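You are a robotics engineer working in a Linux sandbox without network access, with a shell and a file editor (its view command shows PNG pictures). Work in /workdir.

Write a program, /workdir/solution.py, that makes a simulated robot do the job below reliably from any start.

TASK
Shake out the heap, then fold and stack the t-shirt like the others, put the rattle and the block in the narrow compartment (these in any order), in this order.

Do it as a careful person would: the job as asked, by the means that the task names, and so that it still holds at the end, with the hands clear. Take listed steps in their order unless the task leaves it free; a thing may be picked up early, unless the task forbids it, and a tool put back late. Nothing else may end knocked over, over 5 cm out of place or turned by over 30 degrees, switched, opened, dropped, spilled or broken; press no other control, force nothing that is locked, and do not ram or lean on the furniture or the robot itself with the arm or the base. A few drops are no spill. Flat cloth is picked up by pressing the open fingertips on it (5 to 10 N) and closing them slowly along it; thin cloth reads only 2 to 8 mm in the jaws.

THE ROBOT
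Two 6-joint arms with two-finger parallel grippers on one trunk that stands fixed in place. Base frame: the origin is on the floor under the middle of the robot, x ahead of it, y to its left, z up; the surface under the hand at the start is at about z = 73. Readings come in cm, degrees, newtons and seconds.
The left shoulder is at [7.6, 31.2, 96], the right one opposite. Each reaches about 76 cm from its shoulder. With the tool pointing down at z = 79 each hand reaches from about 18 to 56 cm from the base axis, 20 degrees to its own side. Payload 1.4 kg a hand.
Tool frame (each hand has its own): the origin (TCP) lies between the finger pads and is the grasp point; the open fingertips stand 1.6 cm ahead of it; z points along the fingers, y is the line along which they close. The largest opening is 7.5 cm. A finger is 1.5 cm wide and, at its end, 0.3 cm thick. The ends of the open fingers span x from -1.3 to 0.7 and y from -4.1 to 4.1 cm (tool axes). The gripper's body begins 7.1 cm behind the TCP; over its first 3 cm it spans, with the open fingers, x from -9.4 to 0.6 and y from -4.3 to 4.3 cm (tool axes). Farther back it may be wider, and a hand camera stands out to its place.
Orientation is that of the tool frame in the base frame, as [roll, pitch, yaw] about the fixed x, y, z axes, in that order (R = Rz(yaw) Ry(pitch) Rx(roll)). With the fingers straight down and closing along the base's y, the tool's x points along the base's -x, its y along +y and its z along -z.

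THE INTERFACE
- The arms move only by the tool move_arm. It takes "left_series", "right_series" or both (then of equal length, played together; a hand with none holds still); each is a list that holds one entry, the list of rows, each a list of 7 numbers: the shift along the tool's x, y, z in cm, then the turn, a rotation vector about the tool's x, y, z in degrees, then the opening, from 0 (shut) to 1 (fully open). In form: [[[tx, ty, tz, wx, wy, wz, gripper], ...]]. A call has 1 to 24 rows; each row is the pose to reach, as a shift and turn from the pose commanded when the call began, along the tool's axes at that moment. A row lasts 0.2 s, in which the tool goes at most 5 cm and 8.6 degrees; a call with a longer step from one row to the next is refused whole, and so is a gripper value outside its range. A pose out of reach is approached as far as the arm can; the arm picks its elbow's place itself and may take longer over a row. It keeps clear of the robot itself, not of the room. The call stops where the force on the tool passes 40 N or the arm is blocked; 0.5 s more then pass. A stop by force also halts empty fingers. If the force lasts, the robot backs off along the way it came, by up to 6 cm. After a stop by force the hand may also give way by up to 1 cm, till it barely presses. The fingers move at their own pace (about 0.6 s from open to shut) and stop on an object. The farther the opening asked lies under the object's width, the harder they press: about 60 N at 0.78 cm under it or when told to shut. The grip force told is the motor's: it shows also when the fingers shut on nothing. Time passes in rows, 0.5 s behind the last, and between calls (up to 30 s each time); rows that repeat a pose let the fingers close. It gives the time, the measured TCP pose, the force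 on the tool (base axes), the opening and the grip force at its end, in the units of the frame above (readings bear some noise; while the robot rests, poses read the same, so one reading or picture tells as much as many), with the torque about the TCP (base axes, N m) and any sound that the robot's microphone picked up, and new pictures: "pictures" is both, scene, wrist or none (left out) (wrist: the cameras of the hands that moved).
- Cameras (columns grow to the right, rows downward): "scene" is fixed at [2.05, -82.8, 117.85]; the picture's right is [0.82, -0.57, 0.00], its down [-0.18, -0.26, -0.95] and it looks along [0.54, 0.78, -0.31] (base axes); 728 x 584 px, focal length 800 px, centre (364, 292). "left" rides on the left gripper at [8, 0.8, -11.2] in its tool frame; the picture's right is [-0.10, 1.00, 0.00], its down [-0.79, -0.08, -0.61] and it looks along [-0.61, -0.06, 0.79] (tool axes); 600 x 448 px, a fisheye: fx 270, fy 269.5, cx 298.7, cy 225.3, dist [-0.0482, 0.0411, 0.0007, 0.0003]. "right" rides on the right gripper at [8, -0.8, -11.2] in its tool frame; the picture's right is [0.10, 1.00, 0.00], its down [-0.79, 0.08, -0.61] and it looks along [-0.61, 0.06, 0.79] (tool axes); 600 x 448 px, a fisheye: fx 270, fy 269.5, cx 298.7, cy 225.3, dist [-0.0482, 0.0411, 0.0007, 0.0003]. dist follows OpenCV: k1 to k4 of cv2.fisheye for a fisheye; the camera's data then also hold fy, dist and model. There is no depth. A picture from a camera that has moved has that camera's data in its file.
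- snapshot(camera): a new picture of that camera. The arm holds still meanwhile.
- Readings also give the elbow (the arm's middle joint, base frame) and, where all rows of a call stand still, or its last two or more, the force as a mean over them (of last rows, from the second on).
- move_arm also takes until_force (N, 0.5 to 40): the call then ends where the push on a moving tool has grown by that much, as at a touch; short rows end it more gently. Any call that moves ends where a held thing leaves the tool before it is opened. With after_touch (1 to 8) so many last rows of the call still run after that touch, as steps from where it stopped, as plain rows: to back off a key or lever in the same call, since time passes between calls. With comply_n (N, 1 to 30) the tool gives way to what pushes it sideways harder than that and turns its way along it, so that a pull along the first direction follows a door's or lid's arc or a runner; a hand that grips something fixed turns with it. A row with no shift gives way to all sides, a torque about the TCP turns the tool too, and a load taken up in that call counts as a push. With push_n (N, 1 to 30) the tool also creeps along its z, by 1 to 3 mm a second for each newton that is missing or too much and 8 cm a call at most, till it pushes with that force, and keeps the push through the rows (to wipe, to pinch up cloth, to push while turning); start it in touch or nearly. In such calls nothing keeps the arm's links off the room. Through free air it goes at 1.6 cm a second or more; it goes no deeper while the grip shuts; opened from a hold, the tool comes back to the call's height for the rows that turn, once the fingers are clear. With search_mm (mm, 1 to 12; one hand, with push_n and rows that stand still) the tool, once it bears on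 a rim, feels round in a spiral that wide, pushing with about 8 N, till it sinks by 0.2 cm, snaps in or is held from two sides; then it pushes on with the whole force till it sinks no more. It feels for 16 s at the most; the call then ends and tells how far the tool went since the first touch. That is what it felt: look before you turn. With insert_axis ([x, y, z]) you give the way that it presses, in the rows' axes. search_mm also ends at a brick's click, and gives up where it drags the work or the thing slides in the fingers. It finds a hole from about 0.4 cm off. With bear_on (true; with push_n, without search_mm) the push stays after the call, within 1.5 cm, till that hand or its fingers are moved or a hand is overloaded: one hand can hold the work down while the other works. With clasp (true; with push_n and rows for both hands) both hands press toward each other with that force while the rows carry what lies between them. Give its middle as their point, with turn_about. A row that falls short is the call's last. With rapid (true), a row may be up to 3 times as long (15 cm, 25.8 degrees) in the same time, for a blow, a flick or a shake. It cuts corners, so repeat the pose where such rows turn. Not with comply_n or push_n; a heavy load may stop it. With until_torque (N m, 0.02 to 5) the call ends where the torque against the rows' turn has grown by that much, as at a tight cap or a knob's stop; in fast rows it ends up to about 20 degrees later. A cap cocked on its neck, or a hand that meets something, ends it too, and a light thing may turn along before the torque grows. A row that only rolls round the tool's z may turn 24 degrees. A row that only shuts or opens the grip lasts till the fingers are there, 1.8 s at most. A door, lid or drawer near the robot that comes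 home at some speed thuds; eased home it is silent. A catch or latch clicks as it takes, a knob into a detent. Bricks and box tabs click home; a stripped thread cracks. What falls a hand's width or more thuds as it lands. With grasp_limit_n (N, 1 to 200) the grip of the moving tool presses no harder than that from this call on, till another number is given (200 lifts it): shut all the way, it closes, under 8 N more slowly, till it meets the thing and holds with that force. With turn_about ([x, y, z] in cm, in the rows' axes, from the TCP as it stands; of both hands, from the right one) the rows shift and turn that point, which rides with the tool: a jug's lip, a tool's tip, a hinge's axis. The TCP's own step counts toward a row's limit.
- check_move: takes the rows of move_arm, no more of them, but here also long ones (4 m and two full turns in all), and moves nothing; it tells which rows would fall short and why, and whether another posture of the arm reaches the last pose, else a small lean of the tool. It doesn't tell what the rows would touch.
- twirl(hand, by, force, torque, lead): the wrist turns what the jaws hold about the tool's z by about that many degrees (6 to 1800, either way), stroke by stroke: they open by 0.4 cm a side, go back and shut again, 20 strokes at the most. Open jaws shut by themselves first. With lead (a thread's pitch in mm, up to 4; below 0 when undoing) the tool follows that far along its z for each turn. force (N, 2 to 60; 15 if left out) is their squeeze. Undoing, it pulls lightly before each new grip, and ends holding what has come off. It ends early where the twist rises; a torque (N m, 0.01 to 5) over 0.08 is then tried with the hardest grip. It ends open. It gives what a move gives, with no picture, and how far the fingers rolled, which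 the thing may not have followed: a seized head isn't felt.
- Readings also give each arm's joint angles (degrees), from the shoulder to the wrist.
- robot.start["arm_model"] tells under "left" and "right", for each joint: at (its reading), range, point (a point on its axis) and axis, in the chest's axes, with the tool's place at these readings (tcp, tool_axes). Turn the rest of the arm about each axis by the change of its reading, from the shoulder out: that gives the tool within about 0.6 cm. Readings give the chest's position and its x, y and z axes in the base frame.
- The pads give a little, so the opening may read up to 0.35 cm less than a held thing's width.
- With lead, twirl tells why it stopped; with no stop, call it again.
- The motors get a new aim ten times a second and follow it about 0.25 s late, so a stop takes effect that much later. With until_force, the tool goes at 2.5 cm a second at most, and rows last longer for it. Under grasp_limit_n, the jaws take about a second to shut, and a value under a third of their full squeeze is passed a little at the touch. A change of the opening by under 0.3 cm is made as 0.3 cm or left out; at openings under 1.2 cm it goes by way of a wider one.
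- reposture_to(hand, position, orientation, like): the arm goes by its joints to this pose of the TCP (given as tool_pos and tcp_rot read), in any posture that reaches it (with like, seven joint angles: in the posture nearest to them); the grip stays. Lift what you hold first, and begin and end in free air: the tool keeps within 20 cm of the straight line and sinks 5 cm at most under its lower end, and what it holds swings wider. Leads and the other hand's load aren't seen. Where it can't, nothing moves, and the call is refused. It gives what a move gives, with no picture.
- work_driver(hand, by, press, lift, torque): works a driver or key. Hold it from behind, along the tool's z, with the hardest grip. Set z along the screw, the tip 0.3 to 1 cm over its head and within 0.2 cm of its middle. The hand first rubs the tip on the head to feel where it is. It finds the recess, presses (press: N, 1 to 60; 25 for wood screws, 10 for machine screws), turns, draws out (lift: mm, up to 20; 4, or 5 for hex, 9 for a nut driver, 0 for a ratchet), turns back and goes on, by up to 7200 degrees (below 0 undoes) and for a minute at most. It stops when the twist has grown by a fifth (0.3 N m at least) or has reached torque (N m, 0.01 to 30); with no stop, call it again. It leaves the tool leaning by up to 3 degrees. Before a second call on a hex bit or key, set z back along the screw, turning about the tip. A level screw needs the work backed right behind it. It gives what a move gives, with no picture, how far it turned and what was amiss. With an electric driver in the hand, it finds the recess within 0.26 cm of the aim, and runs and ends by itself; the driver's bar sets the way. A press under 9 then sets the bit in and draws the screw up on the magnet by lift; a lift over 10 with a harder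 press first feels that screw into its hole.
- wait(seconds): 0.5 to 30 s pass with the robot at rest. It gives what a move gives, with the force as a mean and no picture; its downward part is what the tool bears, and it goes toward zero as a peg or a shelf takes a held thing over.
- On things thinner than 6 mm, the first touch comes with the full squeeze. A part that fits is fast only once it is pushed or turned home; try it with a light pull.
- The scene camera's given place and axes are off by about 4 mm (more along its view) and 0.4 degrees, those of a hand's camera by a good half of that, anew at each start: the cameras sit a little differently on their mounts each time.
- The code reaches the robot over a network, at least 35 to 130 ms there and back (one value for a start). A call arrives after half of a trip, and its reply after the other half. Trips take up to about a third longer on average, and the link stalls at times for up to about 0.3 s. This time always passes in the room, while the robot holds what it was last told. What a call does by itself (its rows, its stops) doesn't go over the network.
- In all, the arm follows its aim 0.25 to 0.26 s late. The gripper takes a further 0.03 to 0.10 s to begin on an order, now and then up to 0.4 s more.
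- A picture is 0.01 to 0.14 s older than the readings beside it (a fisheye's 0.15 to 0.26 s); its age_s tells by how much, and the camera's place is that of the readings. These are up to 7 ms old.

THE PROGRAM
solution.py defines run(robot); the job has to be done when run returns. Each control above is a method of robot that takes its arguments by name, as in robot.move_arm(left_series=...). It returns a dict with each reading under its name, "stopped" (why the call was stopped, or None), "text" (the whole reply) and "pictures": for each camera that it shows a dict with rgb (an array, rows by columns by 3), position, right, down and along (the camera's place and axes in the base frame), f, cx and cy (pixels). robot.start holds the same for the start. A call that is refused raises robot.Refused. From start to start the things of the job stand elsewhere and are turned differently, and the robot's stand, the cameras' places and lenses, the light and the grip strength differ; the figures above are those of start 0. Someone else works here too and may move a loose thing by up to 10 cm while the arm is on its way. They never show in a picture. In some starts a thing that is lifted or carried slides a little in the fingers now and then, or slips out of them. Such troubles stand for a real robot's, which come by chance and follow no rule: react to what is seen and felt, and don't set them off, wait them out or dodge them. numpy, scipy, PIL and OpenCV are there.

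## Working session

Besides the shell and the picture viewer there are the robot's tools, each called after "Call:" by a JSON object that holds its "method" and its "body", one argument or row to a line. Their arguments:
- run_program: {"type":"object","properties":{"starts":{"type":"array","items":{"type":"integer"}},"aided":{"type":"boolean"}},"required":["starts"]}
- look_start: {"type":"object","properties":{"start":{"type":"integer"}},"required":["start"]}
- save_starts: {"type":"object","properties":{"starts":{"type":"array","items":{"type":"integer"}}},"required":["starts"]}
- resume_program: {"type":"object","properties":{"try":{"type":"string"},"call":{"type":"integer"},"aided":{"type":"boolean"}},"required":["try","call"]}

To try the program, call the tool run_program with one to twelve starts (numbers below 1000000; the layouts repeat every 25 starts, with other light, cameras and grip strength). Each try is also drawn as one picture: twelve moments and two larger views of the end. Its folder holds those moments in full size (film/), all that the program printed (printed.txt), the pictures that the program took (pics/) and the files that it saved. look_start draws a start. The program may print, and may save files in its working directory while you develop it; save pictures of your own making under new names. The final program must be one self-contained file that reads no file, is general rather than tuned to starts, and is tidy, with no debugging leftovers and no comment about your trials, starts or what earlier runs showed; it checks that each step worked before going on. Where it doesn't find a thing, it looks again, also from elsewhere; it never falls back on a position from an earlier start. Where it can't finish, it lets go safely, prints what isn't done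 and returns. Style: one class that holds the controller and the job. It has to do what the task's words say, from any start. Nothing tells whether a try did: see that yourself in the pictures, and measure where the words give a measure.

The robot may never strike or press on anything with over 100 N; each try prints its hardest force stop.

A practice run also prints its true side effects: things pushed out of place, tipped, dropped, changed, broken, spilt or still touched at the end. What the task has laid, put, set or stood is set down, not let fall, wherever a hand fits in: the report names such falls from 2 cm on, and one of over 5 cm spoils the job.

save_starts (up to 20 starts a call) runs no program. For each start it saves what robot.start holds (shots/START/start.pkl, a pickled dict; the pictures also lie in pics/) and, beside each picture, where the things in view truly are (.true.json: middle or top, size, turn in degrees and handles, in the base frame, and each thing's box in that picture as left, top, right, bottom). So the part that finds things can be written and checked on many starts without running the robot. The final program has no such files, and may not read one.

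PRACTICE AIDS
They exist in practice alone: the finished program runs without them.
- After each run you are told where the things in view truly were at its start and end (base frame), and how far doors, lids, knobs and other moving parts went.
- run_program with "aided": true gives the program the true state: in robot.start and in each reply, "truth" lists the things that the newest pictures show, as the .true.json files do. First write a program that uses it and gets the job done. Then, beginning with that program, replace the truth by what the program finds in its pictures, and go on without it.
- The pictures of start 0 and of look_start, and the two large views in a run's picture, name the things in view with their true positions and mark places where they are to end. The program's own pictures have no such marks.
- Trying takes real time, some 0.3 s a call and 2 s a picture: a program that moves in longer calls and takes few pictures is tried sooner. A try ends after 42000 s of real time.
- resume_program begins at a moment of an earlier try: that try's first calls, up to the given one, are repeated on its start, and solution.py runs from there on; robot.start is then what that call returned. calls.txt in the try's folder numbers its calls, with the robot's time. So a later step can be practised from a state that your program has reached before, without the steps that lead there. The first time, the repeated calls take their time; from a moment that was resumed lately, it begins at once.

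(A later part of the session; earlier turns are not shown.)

```bash
cd /workdir; ls; ls dev; wc -l dev/*.py solution.py; cat dev/base.py
```

```text
dev
pics
runs
shots
solution.py
start0
base.py
base_old.py
calib.py
cam.py
data.py
dry.py
e1.py
e2.py
e3.py
e4.py
e5.py
e6.py
e7.py
e8.py
e9.py
k1.py
lay.py
multi.py
pick.py
seg.py
seq.py
show.py
t1.py
t2.py
tab.py
tops.py
vis.py
   257 dev/base.py
   208 dev/base_old.py
    41 dev/calib.py
    25 dev/cam.py
    16 dev/data.py
    34 dev/dry.py
    21 dev/e1.py
    25 dev/e2.py
    35 dev/e3.py
    43 dev/e4.py
   105 dev/e5.py
   112 dev/e6.py
   102 dev/e7.py
   138 dev/e8.py
   148 dev/e9.py
    29 dev/k1.py
    21 dev/lay.py
    13 dev/multi.py
    12 dev/pick.py
    11 dev/seg.py
    17 dev/seq.py
    13 dev/show.py
    13 dev/t1.py
    16 dev/t2.py
    36 dev/tab.py
    20 dev/tops.py
    48 dev/vis.py
   453 solution.py
  2012 total
import time, pickle, os, builtins, traceback
def print(*a, **k):
    if os.environ.get("DRY"): return builtins.print(*a, **k)
    with open("dbg.txt", "a") as f: builtins.print(*a, file=f, **k)
START = int(os.environ.get("DRY") or (os.getcwd().split("start") + ["0"])[1].split("_")[0].split("/")[0])
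import cv2
import numpy as np
from scipy.spatial.transform import Rotation as Rot
np.set_printoptions(suppress=True, precision=1, linewidth=200, legacy="1.25")

HANDS = ("left", "right")
SIDE = {"left": 1.0, "right": -1.0}
OTHER = {"left": "right", "right": "left"}
DOWN = np.diag([-1.0, 1.0, -1.0])
Z = np.array([0, 0, 1.0])
TABLE = 73.0
def rz(a): return Rot.from_euler("z", a, degrees=True).as_matrix()
def ry(a): return Rot.from_euler("y", a, degrees=True).as_matrix()
def rx(a): return Rot.from_euler("x", a, degrees=True).as_matrix()
def about(axis, a): return Rot.from_rotvec(unit(axis) * a, degrees=True).as_matrix()
def tool(yaw=0.0, lean=0.0, spin=0.0): return rz(yaw) @ ry(-lean) @ rz(spin) @ DOWN
def ang(v): return np.degrees(np.arctan2(v[1], v[0]))
def unit(v): return np.array(v) / np.linalg.norm(v)
def flat(v): return np.array([v[0], v[1], 0.0])
def at(v, z): return np.array([v[0], v[1], z], float)
def way(a): return rz(a)[:, 0]
def wrap(a): return (a + 180) % 360 - 180

Q_LO = np.array([-145.0, -85, 5, -85, -84, -115]); Q_HI = np.array([145.0, 115, 170, 85, 84, 115])
WRIST = np.array([-4.4, 0, -16.63])
def root(h): return np.array([6.0, 30.0 * SIDE[h], 96.0])
def heading(h, p): return ang(np.asarray(p) - root(h))
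def fk(h, q):
    A = rz(q[0]); p = root(h) + A @ [2.0, 0, 0]
    A = A @ ry(q[1]); p = p + A @ [0, 0, 26.4]
    A = A @ ry(q[2] - 90); p = p + A @ [24.5, 0, 6.0]
    A = A @ ry(q[3] - 90); p = p + A @ [0, 0, -7.4]
    R = A @ rx(q[4]) @ rz(q[5]) @ DOWN
    return p - R @ WRIST, R
def ik(h, p, R):
    """Vectorised over R (n,3,3): joint angles and whether they are allowed."""
    w = p + R @ WRIST - root(h)
    yaw = np.arctan2(w[:, 1], w[:, 0]); c, s = np.cos(yaw)[:, None], np.sin(yaw)[:, None]
    M = R @ DOWN; out, side, up = c * M[:, 0] + s * M[:, 1], c * M[:, 1] - s * M[:, 0], M[:, 2]
    pitch = np.arctan2(out[:, 2], up[:, 2]); roll = np.arcsin(np.clip(-side[:, 2], -1, 1)); spin = np.arctan2(side[:, 0], side[:, 1])
    r = np.hypot(w[:, 0], w[:, 1]) - 2 + 7.4 * np.sin(pitch); z = w[:, 2] + 7.4 * np.cos(pitch)
    a, b = 26.4, np.hypot(24.5, 6.0)
    c = (r * r + z * z - a * a - b * b) / (2 * a * b); bend = np.arccos(np.clip(c, -1, 1))
    q2 = np.arctan2(r, z) - np.arctan2(b * np.sin(bend), a + b * np.cos(bend)); q3 = bend + np.arctan2(6.0, 24.5)
    q = np.degrees(np.stack([yaw, q2, q3, pitch - q2 - q3 + np.pi, roll, spin], 1)); q[:, 3] = wrap(q[:, 3])
    return q, (np.abs(c) < 0.975) & np.all((q >= Q_LO) & (q <= Q_HI), 1) & (np.hypot(w[:, 0], w[:, 1]) > 11)
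BALLS = np.array([[-8.4, 2.5, -7.3, 1.3], [-8.4, -2.5, -7.3, 1.3], [-4.4, 3.2, -9, 2.2], [-4.4, -3.2, -9, 2.2], [-4.4, 0, -12.5, 3.2], [-4.4, 0, -17, 3.5], [8.5, 0, -11.8, 1.5]])
def balls(h, p, R, q):
    yaw, q2, pitch = np.radians(q[:, 0]), np.radians(q[:, 1]), np.radians(q[:, 1] + q[:, 2] + q[:, 3] - 180)
    out = np.stack([np.cos(yaw), np.sin(yaw), 0 * yaw], 1); sp, cp = np.sin(pitch)[:, None], np.cos(pitch)[:, None]
    wrist = p + R @ WRIST; joint = wrist + 7.4 * (sp * out + cp * Z); motor = wrist + 5.3 * (cp * out - sp * Z)
    elbow = root(h) + out * (2 + 26.4 * np.sin(q2)[:, None]) + 26.4 * np.cos(q2)[:, None] * Z
    C = np.concatenate([(np.atleast_2d(p)[:, :, None] + R @ BALLS[:, :3].T).transpose(0, 2, 1), np.stack([motor, joint, (2 * joint + elbow) / 3, (joint + 2 * elbow) / 3, elbow], 1)], 1)
    return C, np.r_[BALLS[:, 3], 3.7, 4.5, 5, 5, 5]
TRIES = np.array([[s, r, -l] for l in range(-30, 121, 5) for r in range(-45, 46, 15) for s in range(-90, 91, 10)], float)
TRIES = Rot.from_euler("zxy", TRIES, degrees=True).as_matrix()

class Base:
    def __init__(self, robot):
        self.robot = robot
        self.now = robot.start
        self.cmd = {h: self.pose(h) for h in HANDS}
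        self.grip = {h: self.now[h + "_grip_width"] / 7.5 if self.now[h + "_grip_force"] < 5 else 0.0 for h in HANDS}
        self.grip = {h: min(1.0, g) for h, g in self.grip.items()}
        self.log = []; self.t0 = time.time()
        self.wall = (np.array([1.0, 0, 0]), 200.0)
        self.rec("start", self.now)

    def rec(self, tag, r):
        self.log.append(dict(tag=tag, r=r, cmd=dict(self.cmd), t=time.time() - self.t0))
        print(len(self.log) - 1, tag, "wall %.1f" % (time.time() - self.t0), "clock", r.get("clock"), "stop", r.get("stopped"))

    def save(self): pickle.dump(self.log, open("log.pkl", "wb"))

    def pose(self, h):
        return (np.array(self.now[h + "_tool_pos"], float), Rot.from_euler("xyz", self.now[h + "_tcp_rot"], degrees=True).as_matrix())

    def room(self, h, p, R):
        q, ok = ik(h, p, R); C, r = balls(h, p, R, q)
        beam = np.linalg.norm(np.maximum(np.abs(C - [4, 0, 83]) - [12, 43, 3], 0), axis=2)
        gap = np.minimum(np.minimum(self.wall[1] - 1.5 - C @ self.wall[0], beam - 2), C[..., 2] - TABLE - .5) - r
        return q, np.where(ok, gap.min(1), -99)

    def play(self, paths, tag="move", **kw):
        fine = {h: [] for h in paths}; last = {h: self.cmd[h] for h in paths}
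        for row in zip(*paths.values()):
            turns = {h: Rot.from_matrix(R @ last[h][1].T).as_rotvec() for h, (p, R, g) in zip(paths, row)}
            m = 1 if kw.get("rapid") else 1 + int(max(max(np.linalg.norm(p - last[h][0]) / 4.95, np.linalg.norm(turns[h]) / .149) for h, (p, R, g) in zip(paths, row)))
            for h, (p, R, g) in zip(paths, row):
                fine[h] += [(last[h][0] + (p - last[h][0]) * t, Rot.from_rotvec(turns[h] * t).as_matrix() @ last[h][1], g) for t in np.arange(1, m + 1) / m]; last[h] = (p, R)
        paths = fine; n = len(next(iter(paths.values())))
        pics = kw.pop("pictures", None)
        for a in range(0, n, 24):
            args = dict(kw)
            for h, path in paths.items():
                p0, R0 = self.cmd[h]
                args[h + "_series"] = [[[*map(float, R0.T @ (p - p0)), *map(float, Rot.from_matrix(R0.T @ R).as_rotvec(degrees=True)), float(g)] for p, R, g in path[a:a + 24]]]
            if pics and a + 24 >= n: args["pictures"] = pics
            self.now = self.robot.move_arm(**args)
            for h, path in paths.items():
                p, R, g = path[a:a + 24][-1]
                self.cmd[h] = (p, R); self.grip[h] = g
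                if self.now["stopped"] or any("out of reach" in k for k in self.now): self.cmd[h] = self.pose(h)
            known = ("_tool_pos", "_tcp_rot", "force", "torque", "_grip_width", "joint angles", "_elbow", "chest", "joints allow", "stopped", "text", "clock", "truth", "pictures", "stops so far")
            self.rec(tag, self.now)
            for k, v in self.now.items():
                if not any(x in k for x in known): print("   !!", k, v)
            for h in paths:
                p, R = self.pose(h)
                print("   ", h, p, "err", p - self.cmd[h][0], Rot.from_matrix(R @ self.cmd[h][1].T).as_rotvec(degrees=True), "F", self.now[h + "_force"], "w", self.now[h + "_grip_width"], self.now[h + "_grip_force"], ik(h, p, R[None])[0][0].round())
            if self.now["stopped"] or self.short(): break
        return self.now

    def short(self): return any("out of reach" in k for k in self.now)

    def joints(self, h):
        p, R = self.cmd[h]
        return np.clip(ik(h, p, R[None])[0][0], Q_LO, Q_HI)

    def postures(self, h, way):
        """Joint angles along (position, wanted orientation) points: near what is wanted, smooth and clear of the room."""
        last, total, trail = self.joints(h)[None], np.zeros(1), []
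        for i, (p, R) in enumerate(way):
            A = rz(heading(h, p)); Rs = A @ TRIES @ (A.T @ R)
            q, gap = self.room(h, p, Rs)
            off = 3 - np.einsum("nij,ij->n", Rs, R)
            cost = off + np.minimum(gap, 0) ** 2 * 100
            if i == len(way) - 1: cost += 20 * off + 20 * (off > 1e-6)
            best = np.argsort(cost)[:250]
            if gap[best[0]] < -.5: print("   IK/room", h, p, gap[best[0]])
            q = q[best]; moves = total[None] + 4 * (np.radians(q[:, None] - last[None]) ** 2).sum(2)
            trail.append((q, moves.argmin(1))); last, total = q, moves.min(1) + cost[best]
        k, out = total.argmin(), []
        for q, before in reversed(trail): out.append(q[k]); k = before[k]
        return out[::-1]

    def drive(self, Q, grip=None, step=4.5, hold=0, turn=8.0, **kw):
        paths = {h: [] for h in Q}; Q = {h: [self.joints(h)] + list(Q[h]) for h in Q}
        G = {h: self.grip[h] if grip is None else grip[h] if isinstance(grip, dict) else grip for h in Q}
        m = len(next(iter(Q.values())))
        ts = np.linspace(0, m - 1, (m - 1) * 12 + 1)
        def poses(h, ts): return [fk(h, [np.interp(t, range(m), c) for c in np.array(Q[h]).T]) for t in ts]
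        need = 1e-6
        for h in Q:
            P = poses(h, ts); P[0] = self.cmd[h]
            need = np.maximum(need, [max(np.linalg.norm(a[0] - b[0]) / step, np.degrees(Rot.from_matrix(a[1] @ b[1].T).magnitude()) / turn) for a, b in zip(P, P[1:])])
        s = np.r_[0, np.cumsum(need)]; ts = np.interp(np.linspace(0, s[-1], int(np.ceil(s[-1])) + 1)[1:], s, ts)
        for h in Q:
            paths[h] = [(p, R, G[h]) for p, R in poses(h, ts)]; paths[h] += paths[h][-1:] * hold
        self.play(paths, **kw)
        if self.short() and turn > 3:
            k = sum(np.abs(np.array(Q[h]) - self.joints(h)).sum(1) for h in Q).argmin()
            return self.drive({h: Q[h][min(k + 1, m - 1):] for h in Q}, grip, step * .6, hold, turn * .6, **kw)
        return self.now

    def trace(self, ways, tag="trace", **kw):
        """ways: list of {hand: (p, R wanted)}; straight lines between."""
        dense = {h: [] for h in ways[0]}; last = {h: self.cmd[h] for h in dense}
        for way in ways:
            n = max(int(np.ceil(max(np.linalg.norm(way[h][0] - last[h][0]) / 7, np.degrees(Rot.from_matrix(way[h][1] @ last[h][1].T).magnitude()) / 25, .1))) for h in way)
            for h, (p, R) in way.items():
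                p0, R0 = last[h]; w = Rot.from_matrix(R @ R0.T).as_rotvec()
                dense[h] += [(p0 + (p - p0) * t, Rot.from_rotvec(w * t).as_matrix() @ R0) for t in np.arange(1, n + 1) / n]; last[h] = (np.array(p), R)
        return self.drive({h: self.postures(h, dense[h]) for h in dense}, tag=tag, **kw)

    def swing(self, goals, tag="swing", **kw):
        return self.drive({h: self.postures(h, [goals[h]]) for h in goals}, tag=tag, **kw)

    def shift(self, D, step=4.0, hold=0, grip=None, tag="shift", **kw):
        n = max(1, *[int(np.ceil(np.linalg.norm(d) / step)) for d in D.values()])
        return self.play({h: [(self.cmd[h][0] + d * min(k / n, 1), self.cmd[h][1], self.grip[h] if grip is None else grip) for k in range(1, n + hold + 1)] for h, d in D.items()}, tag=tag, **kw)

    def jaws(self, hands, g, **kw): return self.shift({h: 0 * Z for h in hands}, grip=g, tag="jaws", **kw)

    def snap(self, cam, tag="snap"):
        r = self.robot.snapshot(camera=cam); self.rec(tag, r); return r

    def thing(self, name, key=lambda t: 0):
        for e in reversed(self.log):
            T = [t for t in (e["r"].get("truth") or []) if name in t["name"]]
            if T: return max(T, key=key)
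    def shirt(self): return self.thing("green")
    def show(self):
        s = self.shirt(); print("    shirt", s["own_corners"], "neck", s["neck"], "open", s["lies_open"], "top", s["top_z"], s["corners"])

    def stance(self, h, p, across, lean=10, slack=25, low=-30, high=42, sides=(90, -90)):
        """Orientation with level jaws closing along the azimuth `across` that reaches p."""
        G = np.array([(across + s + d, l, abs(d)) for s in sides for d in range(-slack, slack + 1, 5) for l in range(low, high + 1, 2)], float)
        Rs = Rot.from_euler("yz", np.c_[-G[:, 1], G[:, 0]], degrees=True).as_matrix() @ DOWN
        p = at(p, TABLE + .2) - Rs @ [-0.3, 0, 1.6]
        (q, a), (_, b) = self.room(h, p, Rs), self.room(h, p + 6 * Z, Rs)
        gap = np.where(ik(h, p - 2 * Z, Rs)[1], np.minimum(a, b), -99)
        cost = np.abs(G[:, 1] - lean) + 3 * G[:, 2] + .1 * np.abs(q[:, 5]) - 100 * np.minimum(gap, 0)
        k = cost.argmin()
        if gap[k] < 0: print("   IK/room stance", h, p[k], gap[k])
        return Rs[k]

    def pinch(self, P, R, G, pictures=None, force=8.0, up=6):
        """P: where the fingertips meet the table."""
        T = {h: at(P[h], TABLE + .2) - R[h] @ [-0.3, 0, 1.6] for h in P}
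        self.swing({h: (T[h] + up * Z, R[h]) if h in P else self.park(h) for h in HANDS}, grip=G, tag="above")
        deep = {h: min(2.2, force / 12 * (np.linalg.norm(flat(T[h] - root(h))) / 33) ** 1.6) for h in P}
        R = {h: self.cmd[h][1] for h in P}
        self.play({h: [(T[h] + z * Z, R[h], self.grip[h]) for z in (up / 2, 1.5, .8, .4, 0, -.4, -deep[h] * .7, -deep[h])] for h in P}, pictures=pictures, tag="down")
        self.jaws(P, 0, pictures=pictures)

    def shake(self, hands, d, n=2):
        self.play({h: [(self.cmd[h][0] + d * k, self.cmd[h][1], 0) for k in [1, -1] * n + [0]] for h in hands}, rapid=True, tag="shake")

    def pair(self, c, z, w, phi, R):
        return {h: (at(c, z) + rz(phi) @ [0, SIDE[h] * w / 2, 0], R[h]) for h in HANDS}

    def park(self, h): return root(h) + rz(SIDE[h] * 25) @ [22, 0, 8], tool(SIDE[h] * 25, 20)

    def gap(self): return np.linalg.norm(self.pose("left")[0] - self.pose("right")[0])

    def eye(self, h, eye, target):
        for dz in range(0, -24, -2):
            e = eye + dz * Z; d = np.array(target) - e
            R = tool(ang(d), np.degrees(np.arctan2(np.hypot(d[0], d[1]), -d[2]))) @ ry(8); p = e - R @ [8, 0, -11.2]
            if self.room(h, p, R[None])[1][0] > 0: break
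        return p, R

    def view(self, c, hands=HANDS, pictures="wrist", y=27, x=26):
        self.swing({h: self.eye(h, np.array([x, SIDE[h] * y + c[1], 118.0]), at(c, TABLE)) for h in hands}, grip=1.0, hold=1, pictures=pictures, tag="view"); self.show()

    def viewpoint(self, h, points):
        """A pose from which the hand's camera has all the points in free view, as steeply and closely as it can."""
        points = np.array(points, float); c = (points.max(0) + points.min(0)) / 2
        back = unit(flat(root(h) - c)); eye_t = np.array([8, .8 * SIDE[h], -11.2])
        axes = np.array([[-.1 * SIDE[h], 1, 0], [-.79, -.08 * SIDE[h], -.61], [-.61, -.06 * SIDE[h], .79]])
        G = np.array([(d, z, a, r) for d in range(-16, 41, 8) for z in range(20, 57, 4) for a in (-24, -12, 0, 12, 24) for r in range(-120, 121, 15)], float)
        eyes = c + G[:, :1] * back + G[:, 1:2] * Z
        Rs = rz(ang(-back)) @ Rot.from_euler("xzy", np.c_[G[:, 2], G[:, 3], -np.degrees(np.arctan2(G[:, 0], G[:, 1]))], degrees=True).as_matrix() @ DOWN @ ry(16)
        ps = eyes - Rs @ eye_t
        q, gap = self.room(h, ps, Rs)
        v = (points[None] - eyes[:, None]) @ Rs @ axes.T
        off = np.hypot(v[..., 0], v[..., 1]); k = 270 * np.arctan2(off, v[..., 2]) / off
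        x, y = np.abs(k * v[..., 0]), k * v[..., 1]
        spare = np.minimum(np.minimum(y + 220, 285 - np.hypot(x, y)), np.minimum(10 + .7 * x, 70) - y).min(1)
        cost = np.maximum(18 - spare, 0) + 30 * np.abs(G[:, 0]) / G[:, 1] + .3 * G[:, 1] + .1 * np.abs(G[:, 2]) + .04 * np.abs(q - self.joints(h)).max(1) + 1e3 * (gap < 1)
        k = cost.argmin(); print("    viewpoint", h, G[k], "spare", spare[k].round(), "cost", cost[k].round())
        return ps[k], Rs[k]

    def survey(self, h, points, pictures="wrist"):
        self.swing({h: self.viewpoint(h, points), OTHER[h]: self.park(OTHER[h])}, grip={h: 0.0, OTHER[h]: self.grip[OTHER[h]]}, hold=1, pictures=pictures, tag="view"); self.show()

def run(robot):
    b = Base(robot)
    try: job(b)
    except Exception: print(traceback.format_exc()); builtins.print("EXC", traceback.format_exc()[-200:])
    finally: b.save()
```

```bash
cd /workdir/dev; cat vis.py; cat e9.py; cat seq.py
```

```text
PX = 5.0
ORIGIN = np.array([-20.0, -100.0])
GRID = (np.stack(np.meshgrid(np.arange(600), np.arange(900), indexing="ij"), -1) / PX + ORIGIN).astype(np.float32)
def project(pic, X):
    v = (X - np.float32(pic["position"])) @ np.float32([pic["right"], pic["down"], pic["along"]]).T
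    off = np.hypot(v[..., 0], v[..., 1]) + 1e-6; t = np.arctan2(off, v[..., 2]); k = pic["dist"]; t2 = t * t
    d = t * (1 + t2 * (k[0] + t2 * (k[1] + t2 * (k[2] + t2 * k[3])))) / off
    return np.stack([pic["cx"] + pic["f"] * d * v[..., 0], pic["cy"] + pic["fy"] * d * v[..., 1]], -1).astype(np.float32)
def points(mask): return np.c_[GRID[mask > 0], np.zeros(np.count_nonzero(mask))]
def disc(r): return cv2.getStructuringElement(cv2.MORPH_ELLIPSE, (2 * r + 1,) * 2)
def commonest(v, lo, hi):
    n, edges = np.histogram(v, 60, (lo, hi)); k = np.convolve(n, np.hanning(9), "same").argmax()
    return (edges[k] + edges[k + 1]) / 2
def free_view(pic, p, R, width):
    free = np.zeros(pic["rgb"].shape[:2], np.uint8); cv2.circle(free, (299, 225), 292, 1, -1); free[296:, 100:500] = 0
    for s in (1, -1):
        X = [[x, s * (width / 2 + y), z] for xs, ys, z in (((-1.5, .9), (-.3, .7), 1.9), ((-9.6, .8), (-.3, 3), -7.1)) for x in xs for y in ys]
        cv2.fillConvexPoly(free, cv2.convexHull(project(pic, p + np.array(X) @ R.T).astype(np.int32)), 0)
    return free
def see(now, h, z=73.5, level=None):
    pic = now["pictures"][h]; p = np.array(now[h + "_tool_pos"]); R = Rot.from_euler("xyz", now[h + "_tcp_rot"], degrees=True).as_matrix()
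    free = free_view(pic, p, R, now[h + "_grip_width"])
    L = np.log(cv2.GaussianBlur(pic["rgb"].astype(np.float32), (0, 0), 1.0) + 6)
    red, blue = L[..., 0] - L[..., 1], L[..., 2] - L[..., 1]; green = -.62 * red - .38 * blue
    lit = (free > 0) & (L[..., 1] > np.percentile(L[..., 1][free > 0], 90) - .9)
    g0 = commonest(green[lit], -.15, .075) if level is None else commonest(green[lit], level - .07, level + .06)
    grey = lit & (np.abs(green - g0) < .02); r0, b0 = np.median(red[grey]), np.median(blue[grey])
    uv = project(pic, np.dstack([GRID, np.full(GRID.shape[:2], z, np.float32)]))
    lay = lambda a: cv2.remap(a.astype(np.float32), uv, None, cv2.INTER_LINEAR)
    seen = lay(free) > .99
    cloth = seen & (lay(green - g0) > .07) & (lay(red - r0) < -.02) & (lay(blue - b0) < .2)
    cloth = cv2.morphologyEx(cloth.astype(np.uint8), cv2.MORPH_OPEN, disc(1))
    C = cv2.findContours(cloth, cv2.RETR_EXTERNAL, cv2.CHAIN_APPROX_NONE)[0]; cloth[:] = 0
    if C:
        most = max(map(cv2.contourArea, C))
        cv2.drawContours(cloth, [c for c in C if cv2.contourArea(c) > .15 * most], -1, 1, -1)
    return dict(cloth=cloth, seen=seen, level=g0, rgb=cv2.remap(pic["rgb"], uv, None, cv2.INTER_LINEAR), base=(g0, r0, b0))
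def slip(before, after, p, reach=4.0, span=9.0):
    """How far the outline round p lies, in the view `after`, from where the view `before` has it."""
    i, j = np.round((p[:2] - ORIGIN) * PX).astype(int); n, m = int(span * PX), int(reach * PX)
    sign = lambda v, n: np.pad((v["cloth"] * 2.0 - 1) * v["seen"], n)[i:i + 2 * n + 1, j:j + 2 * n + 1].astype(np.float32)
    bell = np.hanning(2 * n + 1); bell = np.outer(bell, bell).astype(np.float32)
    a, b = sign(before, n) * bell, sign(after, n + m)
    wrong = (cv2.matchTemplate(np.abs(b), np.abs(a), cv2.TM_CCORR) - cv2.matchTemplate(b, a, cv2.TM_CCORR)) / 2 / PX ** 2
    d = np.stack(np.meshgrid(*[np.arange(-m, m + 1) / PX] * 2, indexing="ij"), -1)
    k = np.unravel_index((wrong + .1 * (d ** 2).sum(2)).argmin(), wrong.shape)
    return flat(d[k]), wrong[k]

DRY = os.environ.get("DRY")
def box(o, a, w, y0, y1, z=73): return [at(o + a * y + np.cross(a, Z) * x, z) for x in (-w, w) for y in (y0, y1)]
def tip(R): return R @ [-0.3, 0, 1.6]
def extreme(P, d, band=.5):
    t = P @ unit(d); c = P[t > t.max() - band].mean(0)
    return c + unit(d) * (t.max() - c @ unit(d))
def fake(o, a, half):
    e = np.cross(a, Z); half = np.array(half, float); X = [o + e * x + a * y for x, y in np.r_[half, half[::-1] * [-1, 1]]]
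    m = np.zeros(GRID.shape[:2], np.uint8); cv2.fillPoly(m, [((np.array(X)[:, :2] - ORIGIN) * PX)[:, ::-1].astype(np.int32)], 1)
    return dict(cloth=m, seen=m >= 0)
def survey(b, h, o, a, w, y0, y1, half, z=73.5):
    b.survey(h, box(o, a, w, y0, y1))
    return fake(o, a, half) if DRY else see(b.now, h, z)

def pinch(b, P, R, G, ref, z=73.5, force=8.0, up=6, pictures=None):
    T = {h: at(P[h], TABLE + .2) - tip(R[h]) for h in P}
    b.swing({h: (T[h] + up * Z, R[h]) if h in P else b.park(h) for h in HANDS if h in P or np.linalg.norm(b.cmd[h][0] - b.park(h)[0]) > 2}, grip=G, hold=1, pictures="wrist", tag="above")
    D = {}
    for h in P:
        d, wrong = (0 * Z, 0) if DRY else slip(ref, see(b.now, h, z), P[h]); print("    slip", h, d, round(wrong, 1))
        D[h] = d; T[h] = T[h] + d
    deep = {h: min(2.2, force / 12 * (np.linalg.norm(flat(T[h] - root(h))) / 33) ** 1.6) for h in P}
    R = {h: b.cmd[h][1] for h in P}
    b.play({h: [(T[h] + z * Z - D[h] * (z > 2) * .4, R[h], b.grip[h]) for z in (up * .6, 1.5, .8, .4, 0, -.4, -deep[h] * .7, -deep[h])] for h in P}, pictures=pictures, tag="down")
    b.jaws(P, 0, pictures=pictures)
    if min(b.now[h + "_grip_width"] for h in P) < .08: raise Exception("missed")
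    return D

def open_by_cuffs(b, y0, x0):
    s = b.shirt(); c = flat(s["centre"]); a = ang(np.array(s["neck"]) - c) + 23
    s3 = c + rz(a) @ [-7.2, 6.8, 75]; s2 = c + rz(a) @ [4.0, -9.3, 75]
    b.pinch(dict(left=s3, right=s2), dict(left=b.stance("left", s3, a + 130, 0), right=tool(a + 85, 30)), dict(left=.45, right=.6), force=5, up=7)
    R = dict(left=tool(10, 10), right=tool(60, 10)); H = dict(left=tool(-20, 65, 30), right=tool(5, 65, 55))
    P = lambda x, z, w, R=R: b.pair([x0 + x, y0], z, w, 0, R)
    b.trace([P(0, 95, 26), P(0, 110, 38, H), P(0, 110, 45.5, H)]); w = b.gap()
    b.shake(HANDS, way(0) * 4)
    b.trace([P(22.5, 102, w), P(18, 92, w), P(4, 78.5, w), P(-5, 75.4, w)], step=3.5)
    b.jaws(HANDS, .5)
    b.trace([P(-5, 78, w + 3), P(-5, 86, w + 4)])

def arc(b, moves, height, tilt, back=(2.5, 1), turn=0, opening=.3):
    """moves: hand -> where the fingertips go."""
    start = {h: (at(b.cmd[h][0] + tip(b.cmd[h][1]), 73.5), b.cmd[h][1]) for h in moves}; ways = []
    u = unit(flat(sum(moves[h] - start[h][0] for h in moves)))
    for t in np.linspace(0, np.pi, 9)[1:]:
        ways.append({})
        for h, (p0, R) in start.items():
            Rt = about(np.cross(Z, u), tilt * t / np.pi) @ rz(turn * t / np.pi) @ R
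            ways[-1][h] = (p0 + (moves[h] - p0) * (1 - np.cos(t)) / 2 + height * np.sin(t) * Z - tip(Rt), Rt)
    b.trace(ways, step=2.8, pictures="wrist")
    b.jaws(moves, opening)
    b.trace([{h: (b.cmd[h][0] + u * x + z * Z, b.cmd[h][1]) for h in moves} for x, z in (back, (back[0] + 2, 4), (back[0] + 2, 9))], step=3); b.show()

def fold(b, h, V, m, t, c, height, tilt, g=.5, z1=75.0, sweep=2.5, z=73.5, turn=0):
    """m: the cloth point under the inner fingertip; it travels to t. c: inward normal of the edge."""
    p0 = at(m - c * g * 3.75, 75)
    D = pinch(b, {h: p0}, {h: b.stance(h, p0, ang(c), slack=30)}, g, V, z)
    arc(b, {h: at(t + D[h], z1)}, height, tilt, (sweep, 1), turn)

FLAT = [(14.6, 0), (14.7, 22.7), (20, 22.8), (22, 30.3), (4.8, 38.5)]
def frame(X, o, a, upto=19):
    for _ in range(2):
        e = np.cross(a, Z); x, y = (X - o) @ e, (X - o) @ a; y0 = np.percentile(y[np.abs(x) < 8], .7)
        ys = y0 + np.arange(3.0, upto); mid = [(x[np.abs(y - v) < .5].max() + x[np.abs(y - v) < .5].min()) / 2 for v in ys]
        k, c = np.polyfit(ys - y0, mid, 1); o, a = o + a * y0 + e * c, unit(a + e * k)
    return o, a, np.cross(a, Z)

def job(b):
    k = START // 25
    y0, x0 = -6, 47; b.wall = (way(0), 77)
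    open_by_cuffs(b, y0, x0)
    o, a = flat([x0 + 17, y0]), way(180)
    post = b.viewpoint("right", box(o, a, 20, 0, 39))
    def look(half, z=73.5):
        b.swing({h: post if h == "right" else b.park(h) for h in HANDS if h == "right" or np.linalg.norm(b.cmd[h][0] - b.park(h)[0]) > 2}, grip=0.0, hold=1, pictures="wrist", tag="view"); b.show()
        V = fake(o, a, half) if DRY else see(b.now, "right", z)
        return V, points(V["cloth"])
    V, X = look([(14.5, 0), (14.5, 14), (22, 17), (22, 24)])
    o, a, e = frame(X, o, a, 10); x, y = (X - o) @ e, (X - o) @ a
    P = {h: o + e * SIDE[h] * 17.5 + a * (y[np.abs(x - SIDE[h] * 17.5) < .4].min() + .9) for h in HANDS}; print("   tops", P)
    R = {h: b.stance(h, at(P[h], 75), ang(a) + SIDE[h] * 15, 20, sides=(SIDE[h] * 90,), slack=30) for h in HANDS}
    D = pinch(b, P, R, .55, V)
    arc(b, {h: at(o + e * SIDE[h] * 17.7 + a * 35.5 + D[h], 74.3) for h in HANDS}, (8, 13)[k // 6], 45)
    V, X = look(FLAT)
    if b.shirt()["lies_open"] < .85 and not DRY: return
    o, a, e = frame(X, o, a); print("frame", o, ang(a), ((X - o) @ a).max())
    def sleeve(h, V, X):
        s = SIDE[h]; n = unit(s * e * .97 - a * .26); S = X[((X - o) @ a > 14) & (s * (X - o) @ e > 15.5)]
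        m = extreme(S, n, 2.5) - n * 3.0; x, y = s * (m - o) @ e, (m - o) @ a; print("    sleeve", x, y)
        fold(b, h, V, m, o + e * s * .4 + a * (27.5, 26)[k // 6], -n, 7, 50, z1=75.2 + .6 * (h == "left"))
    def corner(h, X): return extreme(X[(X - o) @ a < 12], SIDE[h] * e - a * .45)
    def hem(h, V, X, first):
        s = SIDE[h]; C = corner(h, X)
        side = a if first else unit(o + a * 22 + e * s * 3.5 - C); inw = -s * np.cross(side, Z); print("    corner", s * (C - o) @ e, (C - o) @ a)
        g = .5 if first else .8; depth = 2.8 if first else 3.8
        fold(b, h, V, C + side * 2 + inw * depth, o + a * (4 if first else 2) + e * s * (depth - 1.3), inw, 5, 45, g=g, z1=75 + .4 * (h == "left"), sweep=1.5, turn=0 if first else wrap(ang(a) - ang(side)))
    order, kind = k % 2, k // 2 % 3; FAN = [(7, 0), (13.5, 3), (8, 16), (9, 37)]; STRIP = [(6.5, 0), (9.3, 36.5), (4.8, 38.5)]
    if order == 0:
        sleeve("right", V, X); sleeve("left", V, X)
        if kind < 2:
            for h in ("right", "left"): hem(h, *look(FAN, 74), False)
    else:
        for h in ("right", "left"):
            if h == "left": V, X = look(FLAT)
            hem(h, V, X, True); sleeve(h, *look(FLAT))
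    V, X = look(FAN if (order, kind) == (0, 2) else STRIP, 74)
    y = (X - o) @ a; n = X[y > y.max() - 6].mean(0); m = X[y < y.min() + 6].mean(0); a = unit(n - m); e = np.cross(a, Z)
    m, n = extreme(X, -a, 6), extreme(X, a, 6); o = m; over = kind == 1 or (order, kind) == (1, 2)
    if not over:
        S = X[(X - m) @ a < 4.5]; g = .65 if kind == 0 else 1.0
        P = {h: (extreme(S, SIDE[h] * e, 1.5) if kind == 0 else corner(h, X)) - SIDE[h] * e * (g * 3.75 - 1) for h in HANDS}
        P = {h: p + a * (2 - (p - m) @ a) * (1 if kind == 0 else .5) for h, p in P.items()}
        R = {h: b.stance(h, at(P[h], 75), ang(-a) - SIDE[h] * 35, 36, sides=(0,), slack=30) for h in HANDS}
        D = pinch(b, P, R, g, V, 74, pictures="wrist")
        R1 = {h: tool(ang(-a) - SIDE[h] * 95, 40) for h in HANDS}; ways = []; W = min(8.5, np.linalg.norm(P["left"] - P["right"]) / 2 + .8)
        for t in np.linspace(0, np.pi, 9)[1:]:
            f = (1 - np.cos(t)) / 2; ways.append({})
            for h in HANDS:
                Rt = Rot.from_rotvec(Rot.from_matrix(R1[h] @ R[h].T).as_rotvec() * f).as_matrix() @ R[h]
                p0, p1 = at(m + a * 2 + e * SIDE[h] * W + D[h], 73.5), at(n - a * 5 + e * SIDE[h] * W + D[h], 75.3)
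                ways[-1][h] = (p0 + (p1 - p0) * f + 14 * np.sin(t) * Z - tip(Rt), Rt)
        b.trace(ways, step=3, pictures="wrist")
        b.jaws(HANDS, .4)
        b.trace([{h: (b.cmd[h][0] + a * 5 + Z * z + SIDE[h] * e * z, b.cmd[h][1]) for h in HANDS} for z in (.5, 10)], step=2.5)
    elif kind == 1:
        x, y = (X - n) @ e, (X - n) @ a
        P = {h: n + e * SIDE[h] * 7 + a * (y[np.abs(x - SIDE[h] * 7) < .5].max() - 1.5) for h in HANDS}
        R = {h: b.stance(h, at(P[h], 75), ang(-a) - SIDE[h] * 100, 36, sides=(0,), slack=30) for h in HANDS}
        D = pinch(b, P, R, .65, V, 74, pictures="wrist")
        arc(b, {h: at(m + a * 1 + e * SIDE[h] * 7.3 + D[h], 75.3) for h in HANDS}, 14, 0, (4, .5), opening=.4)
    else: fold(b, "right", V, n - a * 5.5, m + a * 2, -a, 14, 20, g=.9, z1=75.8, z=74, sweep=4)
    V, X = look([(8.5, 18), (9, 37)] if not over else [(9, -1), (8.5, 18)], 74.5); h = "right"
    if over: a, e = -a, -e
    m = extreme(X, -a, 5); p = m + a * 1.6
    R = tool(ang(e if over else -e), 0); hold = np.array([-.6, 0, .6])
    G = lambda p, R: {h: (p - R @ hold, R)}
    pinch(b, {h: at(p + R @ ([-.3, 0, 1.6] - hold), 75)}, {h: R}, 1.0, V, 74.5, up=8, force=6, pictures="wrist")
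    b.trace([G(at(p + a * 4, 85), R), G(at(p + a * 10, 98), R)], step=3)
    pile = b.thing("compartment"); f = way(pile["yaw"] + 90); c = flat(pile["top"]) - 17.8 * f
    R = tool(ang(f) - 90, 0); T = lambda t: about(np.cross(f, Z), t) @ R
    b.trace([G(at(c + f * 11, 99), T(10))], step=3, hold=3, pictures="scene"); b.show()
    t = 50
    b.trace([G(at(c + f * 8, 95), T(15)), G(at(c - f * 1, 89), T(.7 * t)), G(at(c - f * 6, 83.5), T(t)), G(at(c - f * 8, 80.7), T(t))], step=2.5, pictures="both"); b.show()
    b.jaws([h], .4)
    p, R = b.cmd[h]
    b.trace([{h: (p - f * 5 + Z, R)}, {h: (p - f * 6 + 11 * Z, R)}], step=3)
    b.survey(h, box(c, f, 13, -13, 13, 78), "both")
"""seq.py RUN starts(comma) [first] [count] [half]: one row of rectified views per start"""
import sys,pickle,cv2,numpy as np
from cam import *
first=int(sys.argv[3]) if len(sys.argv)>3 else 0; N=int(sys.argv[4]) if len(sys.argv)>4 else 7; half=float(sys.argv[5]) if len(sys.argv)>5 else 25
S=sys.argv[2].split(','); per=2 if N<=4 and len(S)>3 else 1; W=min(400,1920//(N*per)); rows=[]
for s in S:
    col=[]
    for i,e in enumerate(pickle.load(open(f'/workdir/runs/{sys.argv[1]}_start{s}/log.pkl','rb'))):
        Ps=[P for k,P in (e['r'].get('pictures') or {}).items() if k!='scene']
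        if e['tag']=='view' and Ps:
            t=[t for t in e['r'].get('truth') or [] if 'green' in t['name']];c=t[0]['centre'] if t else e.get('at',[45,0,73])
            P=min(Ps,key=lambda P:np.linalg.norm(np.array(P['position'][:2])-c[:2])-P['position'][2])
            im=top(P,z=c[2]+.3,x=(c[0]-half,c[0]+half),y=(c[1]-half,c[1]+half),s=W/2/half)[:W,:W].astype(float);im=np.clip(im*140/max(30,np.median(im)),0,255).astype(np.uint8)
            cv2.putText(im,f'{s}:{i}',(2,14),0,.5,(255,0,0),1);col.append(im)
    col=col[first:][:N]; rows.append(np.hstack(col+[np.zeros((W,W,3),np.uint8)]*(N-len(col))))
while len(rows)%per: rows.append(0*rows[0])
cv2.imwrite('/tmp/v.png',np.vstack([np.hstack(rows[i:i+per]) for i in range(0,len(rows),per)])[...,::-1])
```

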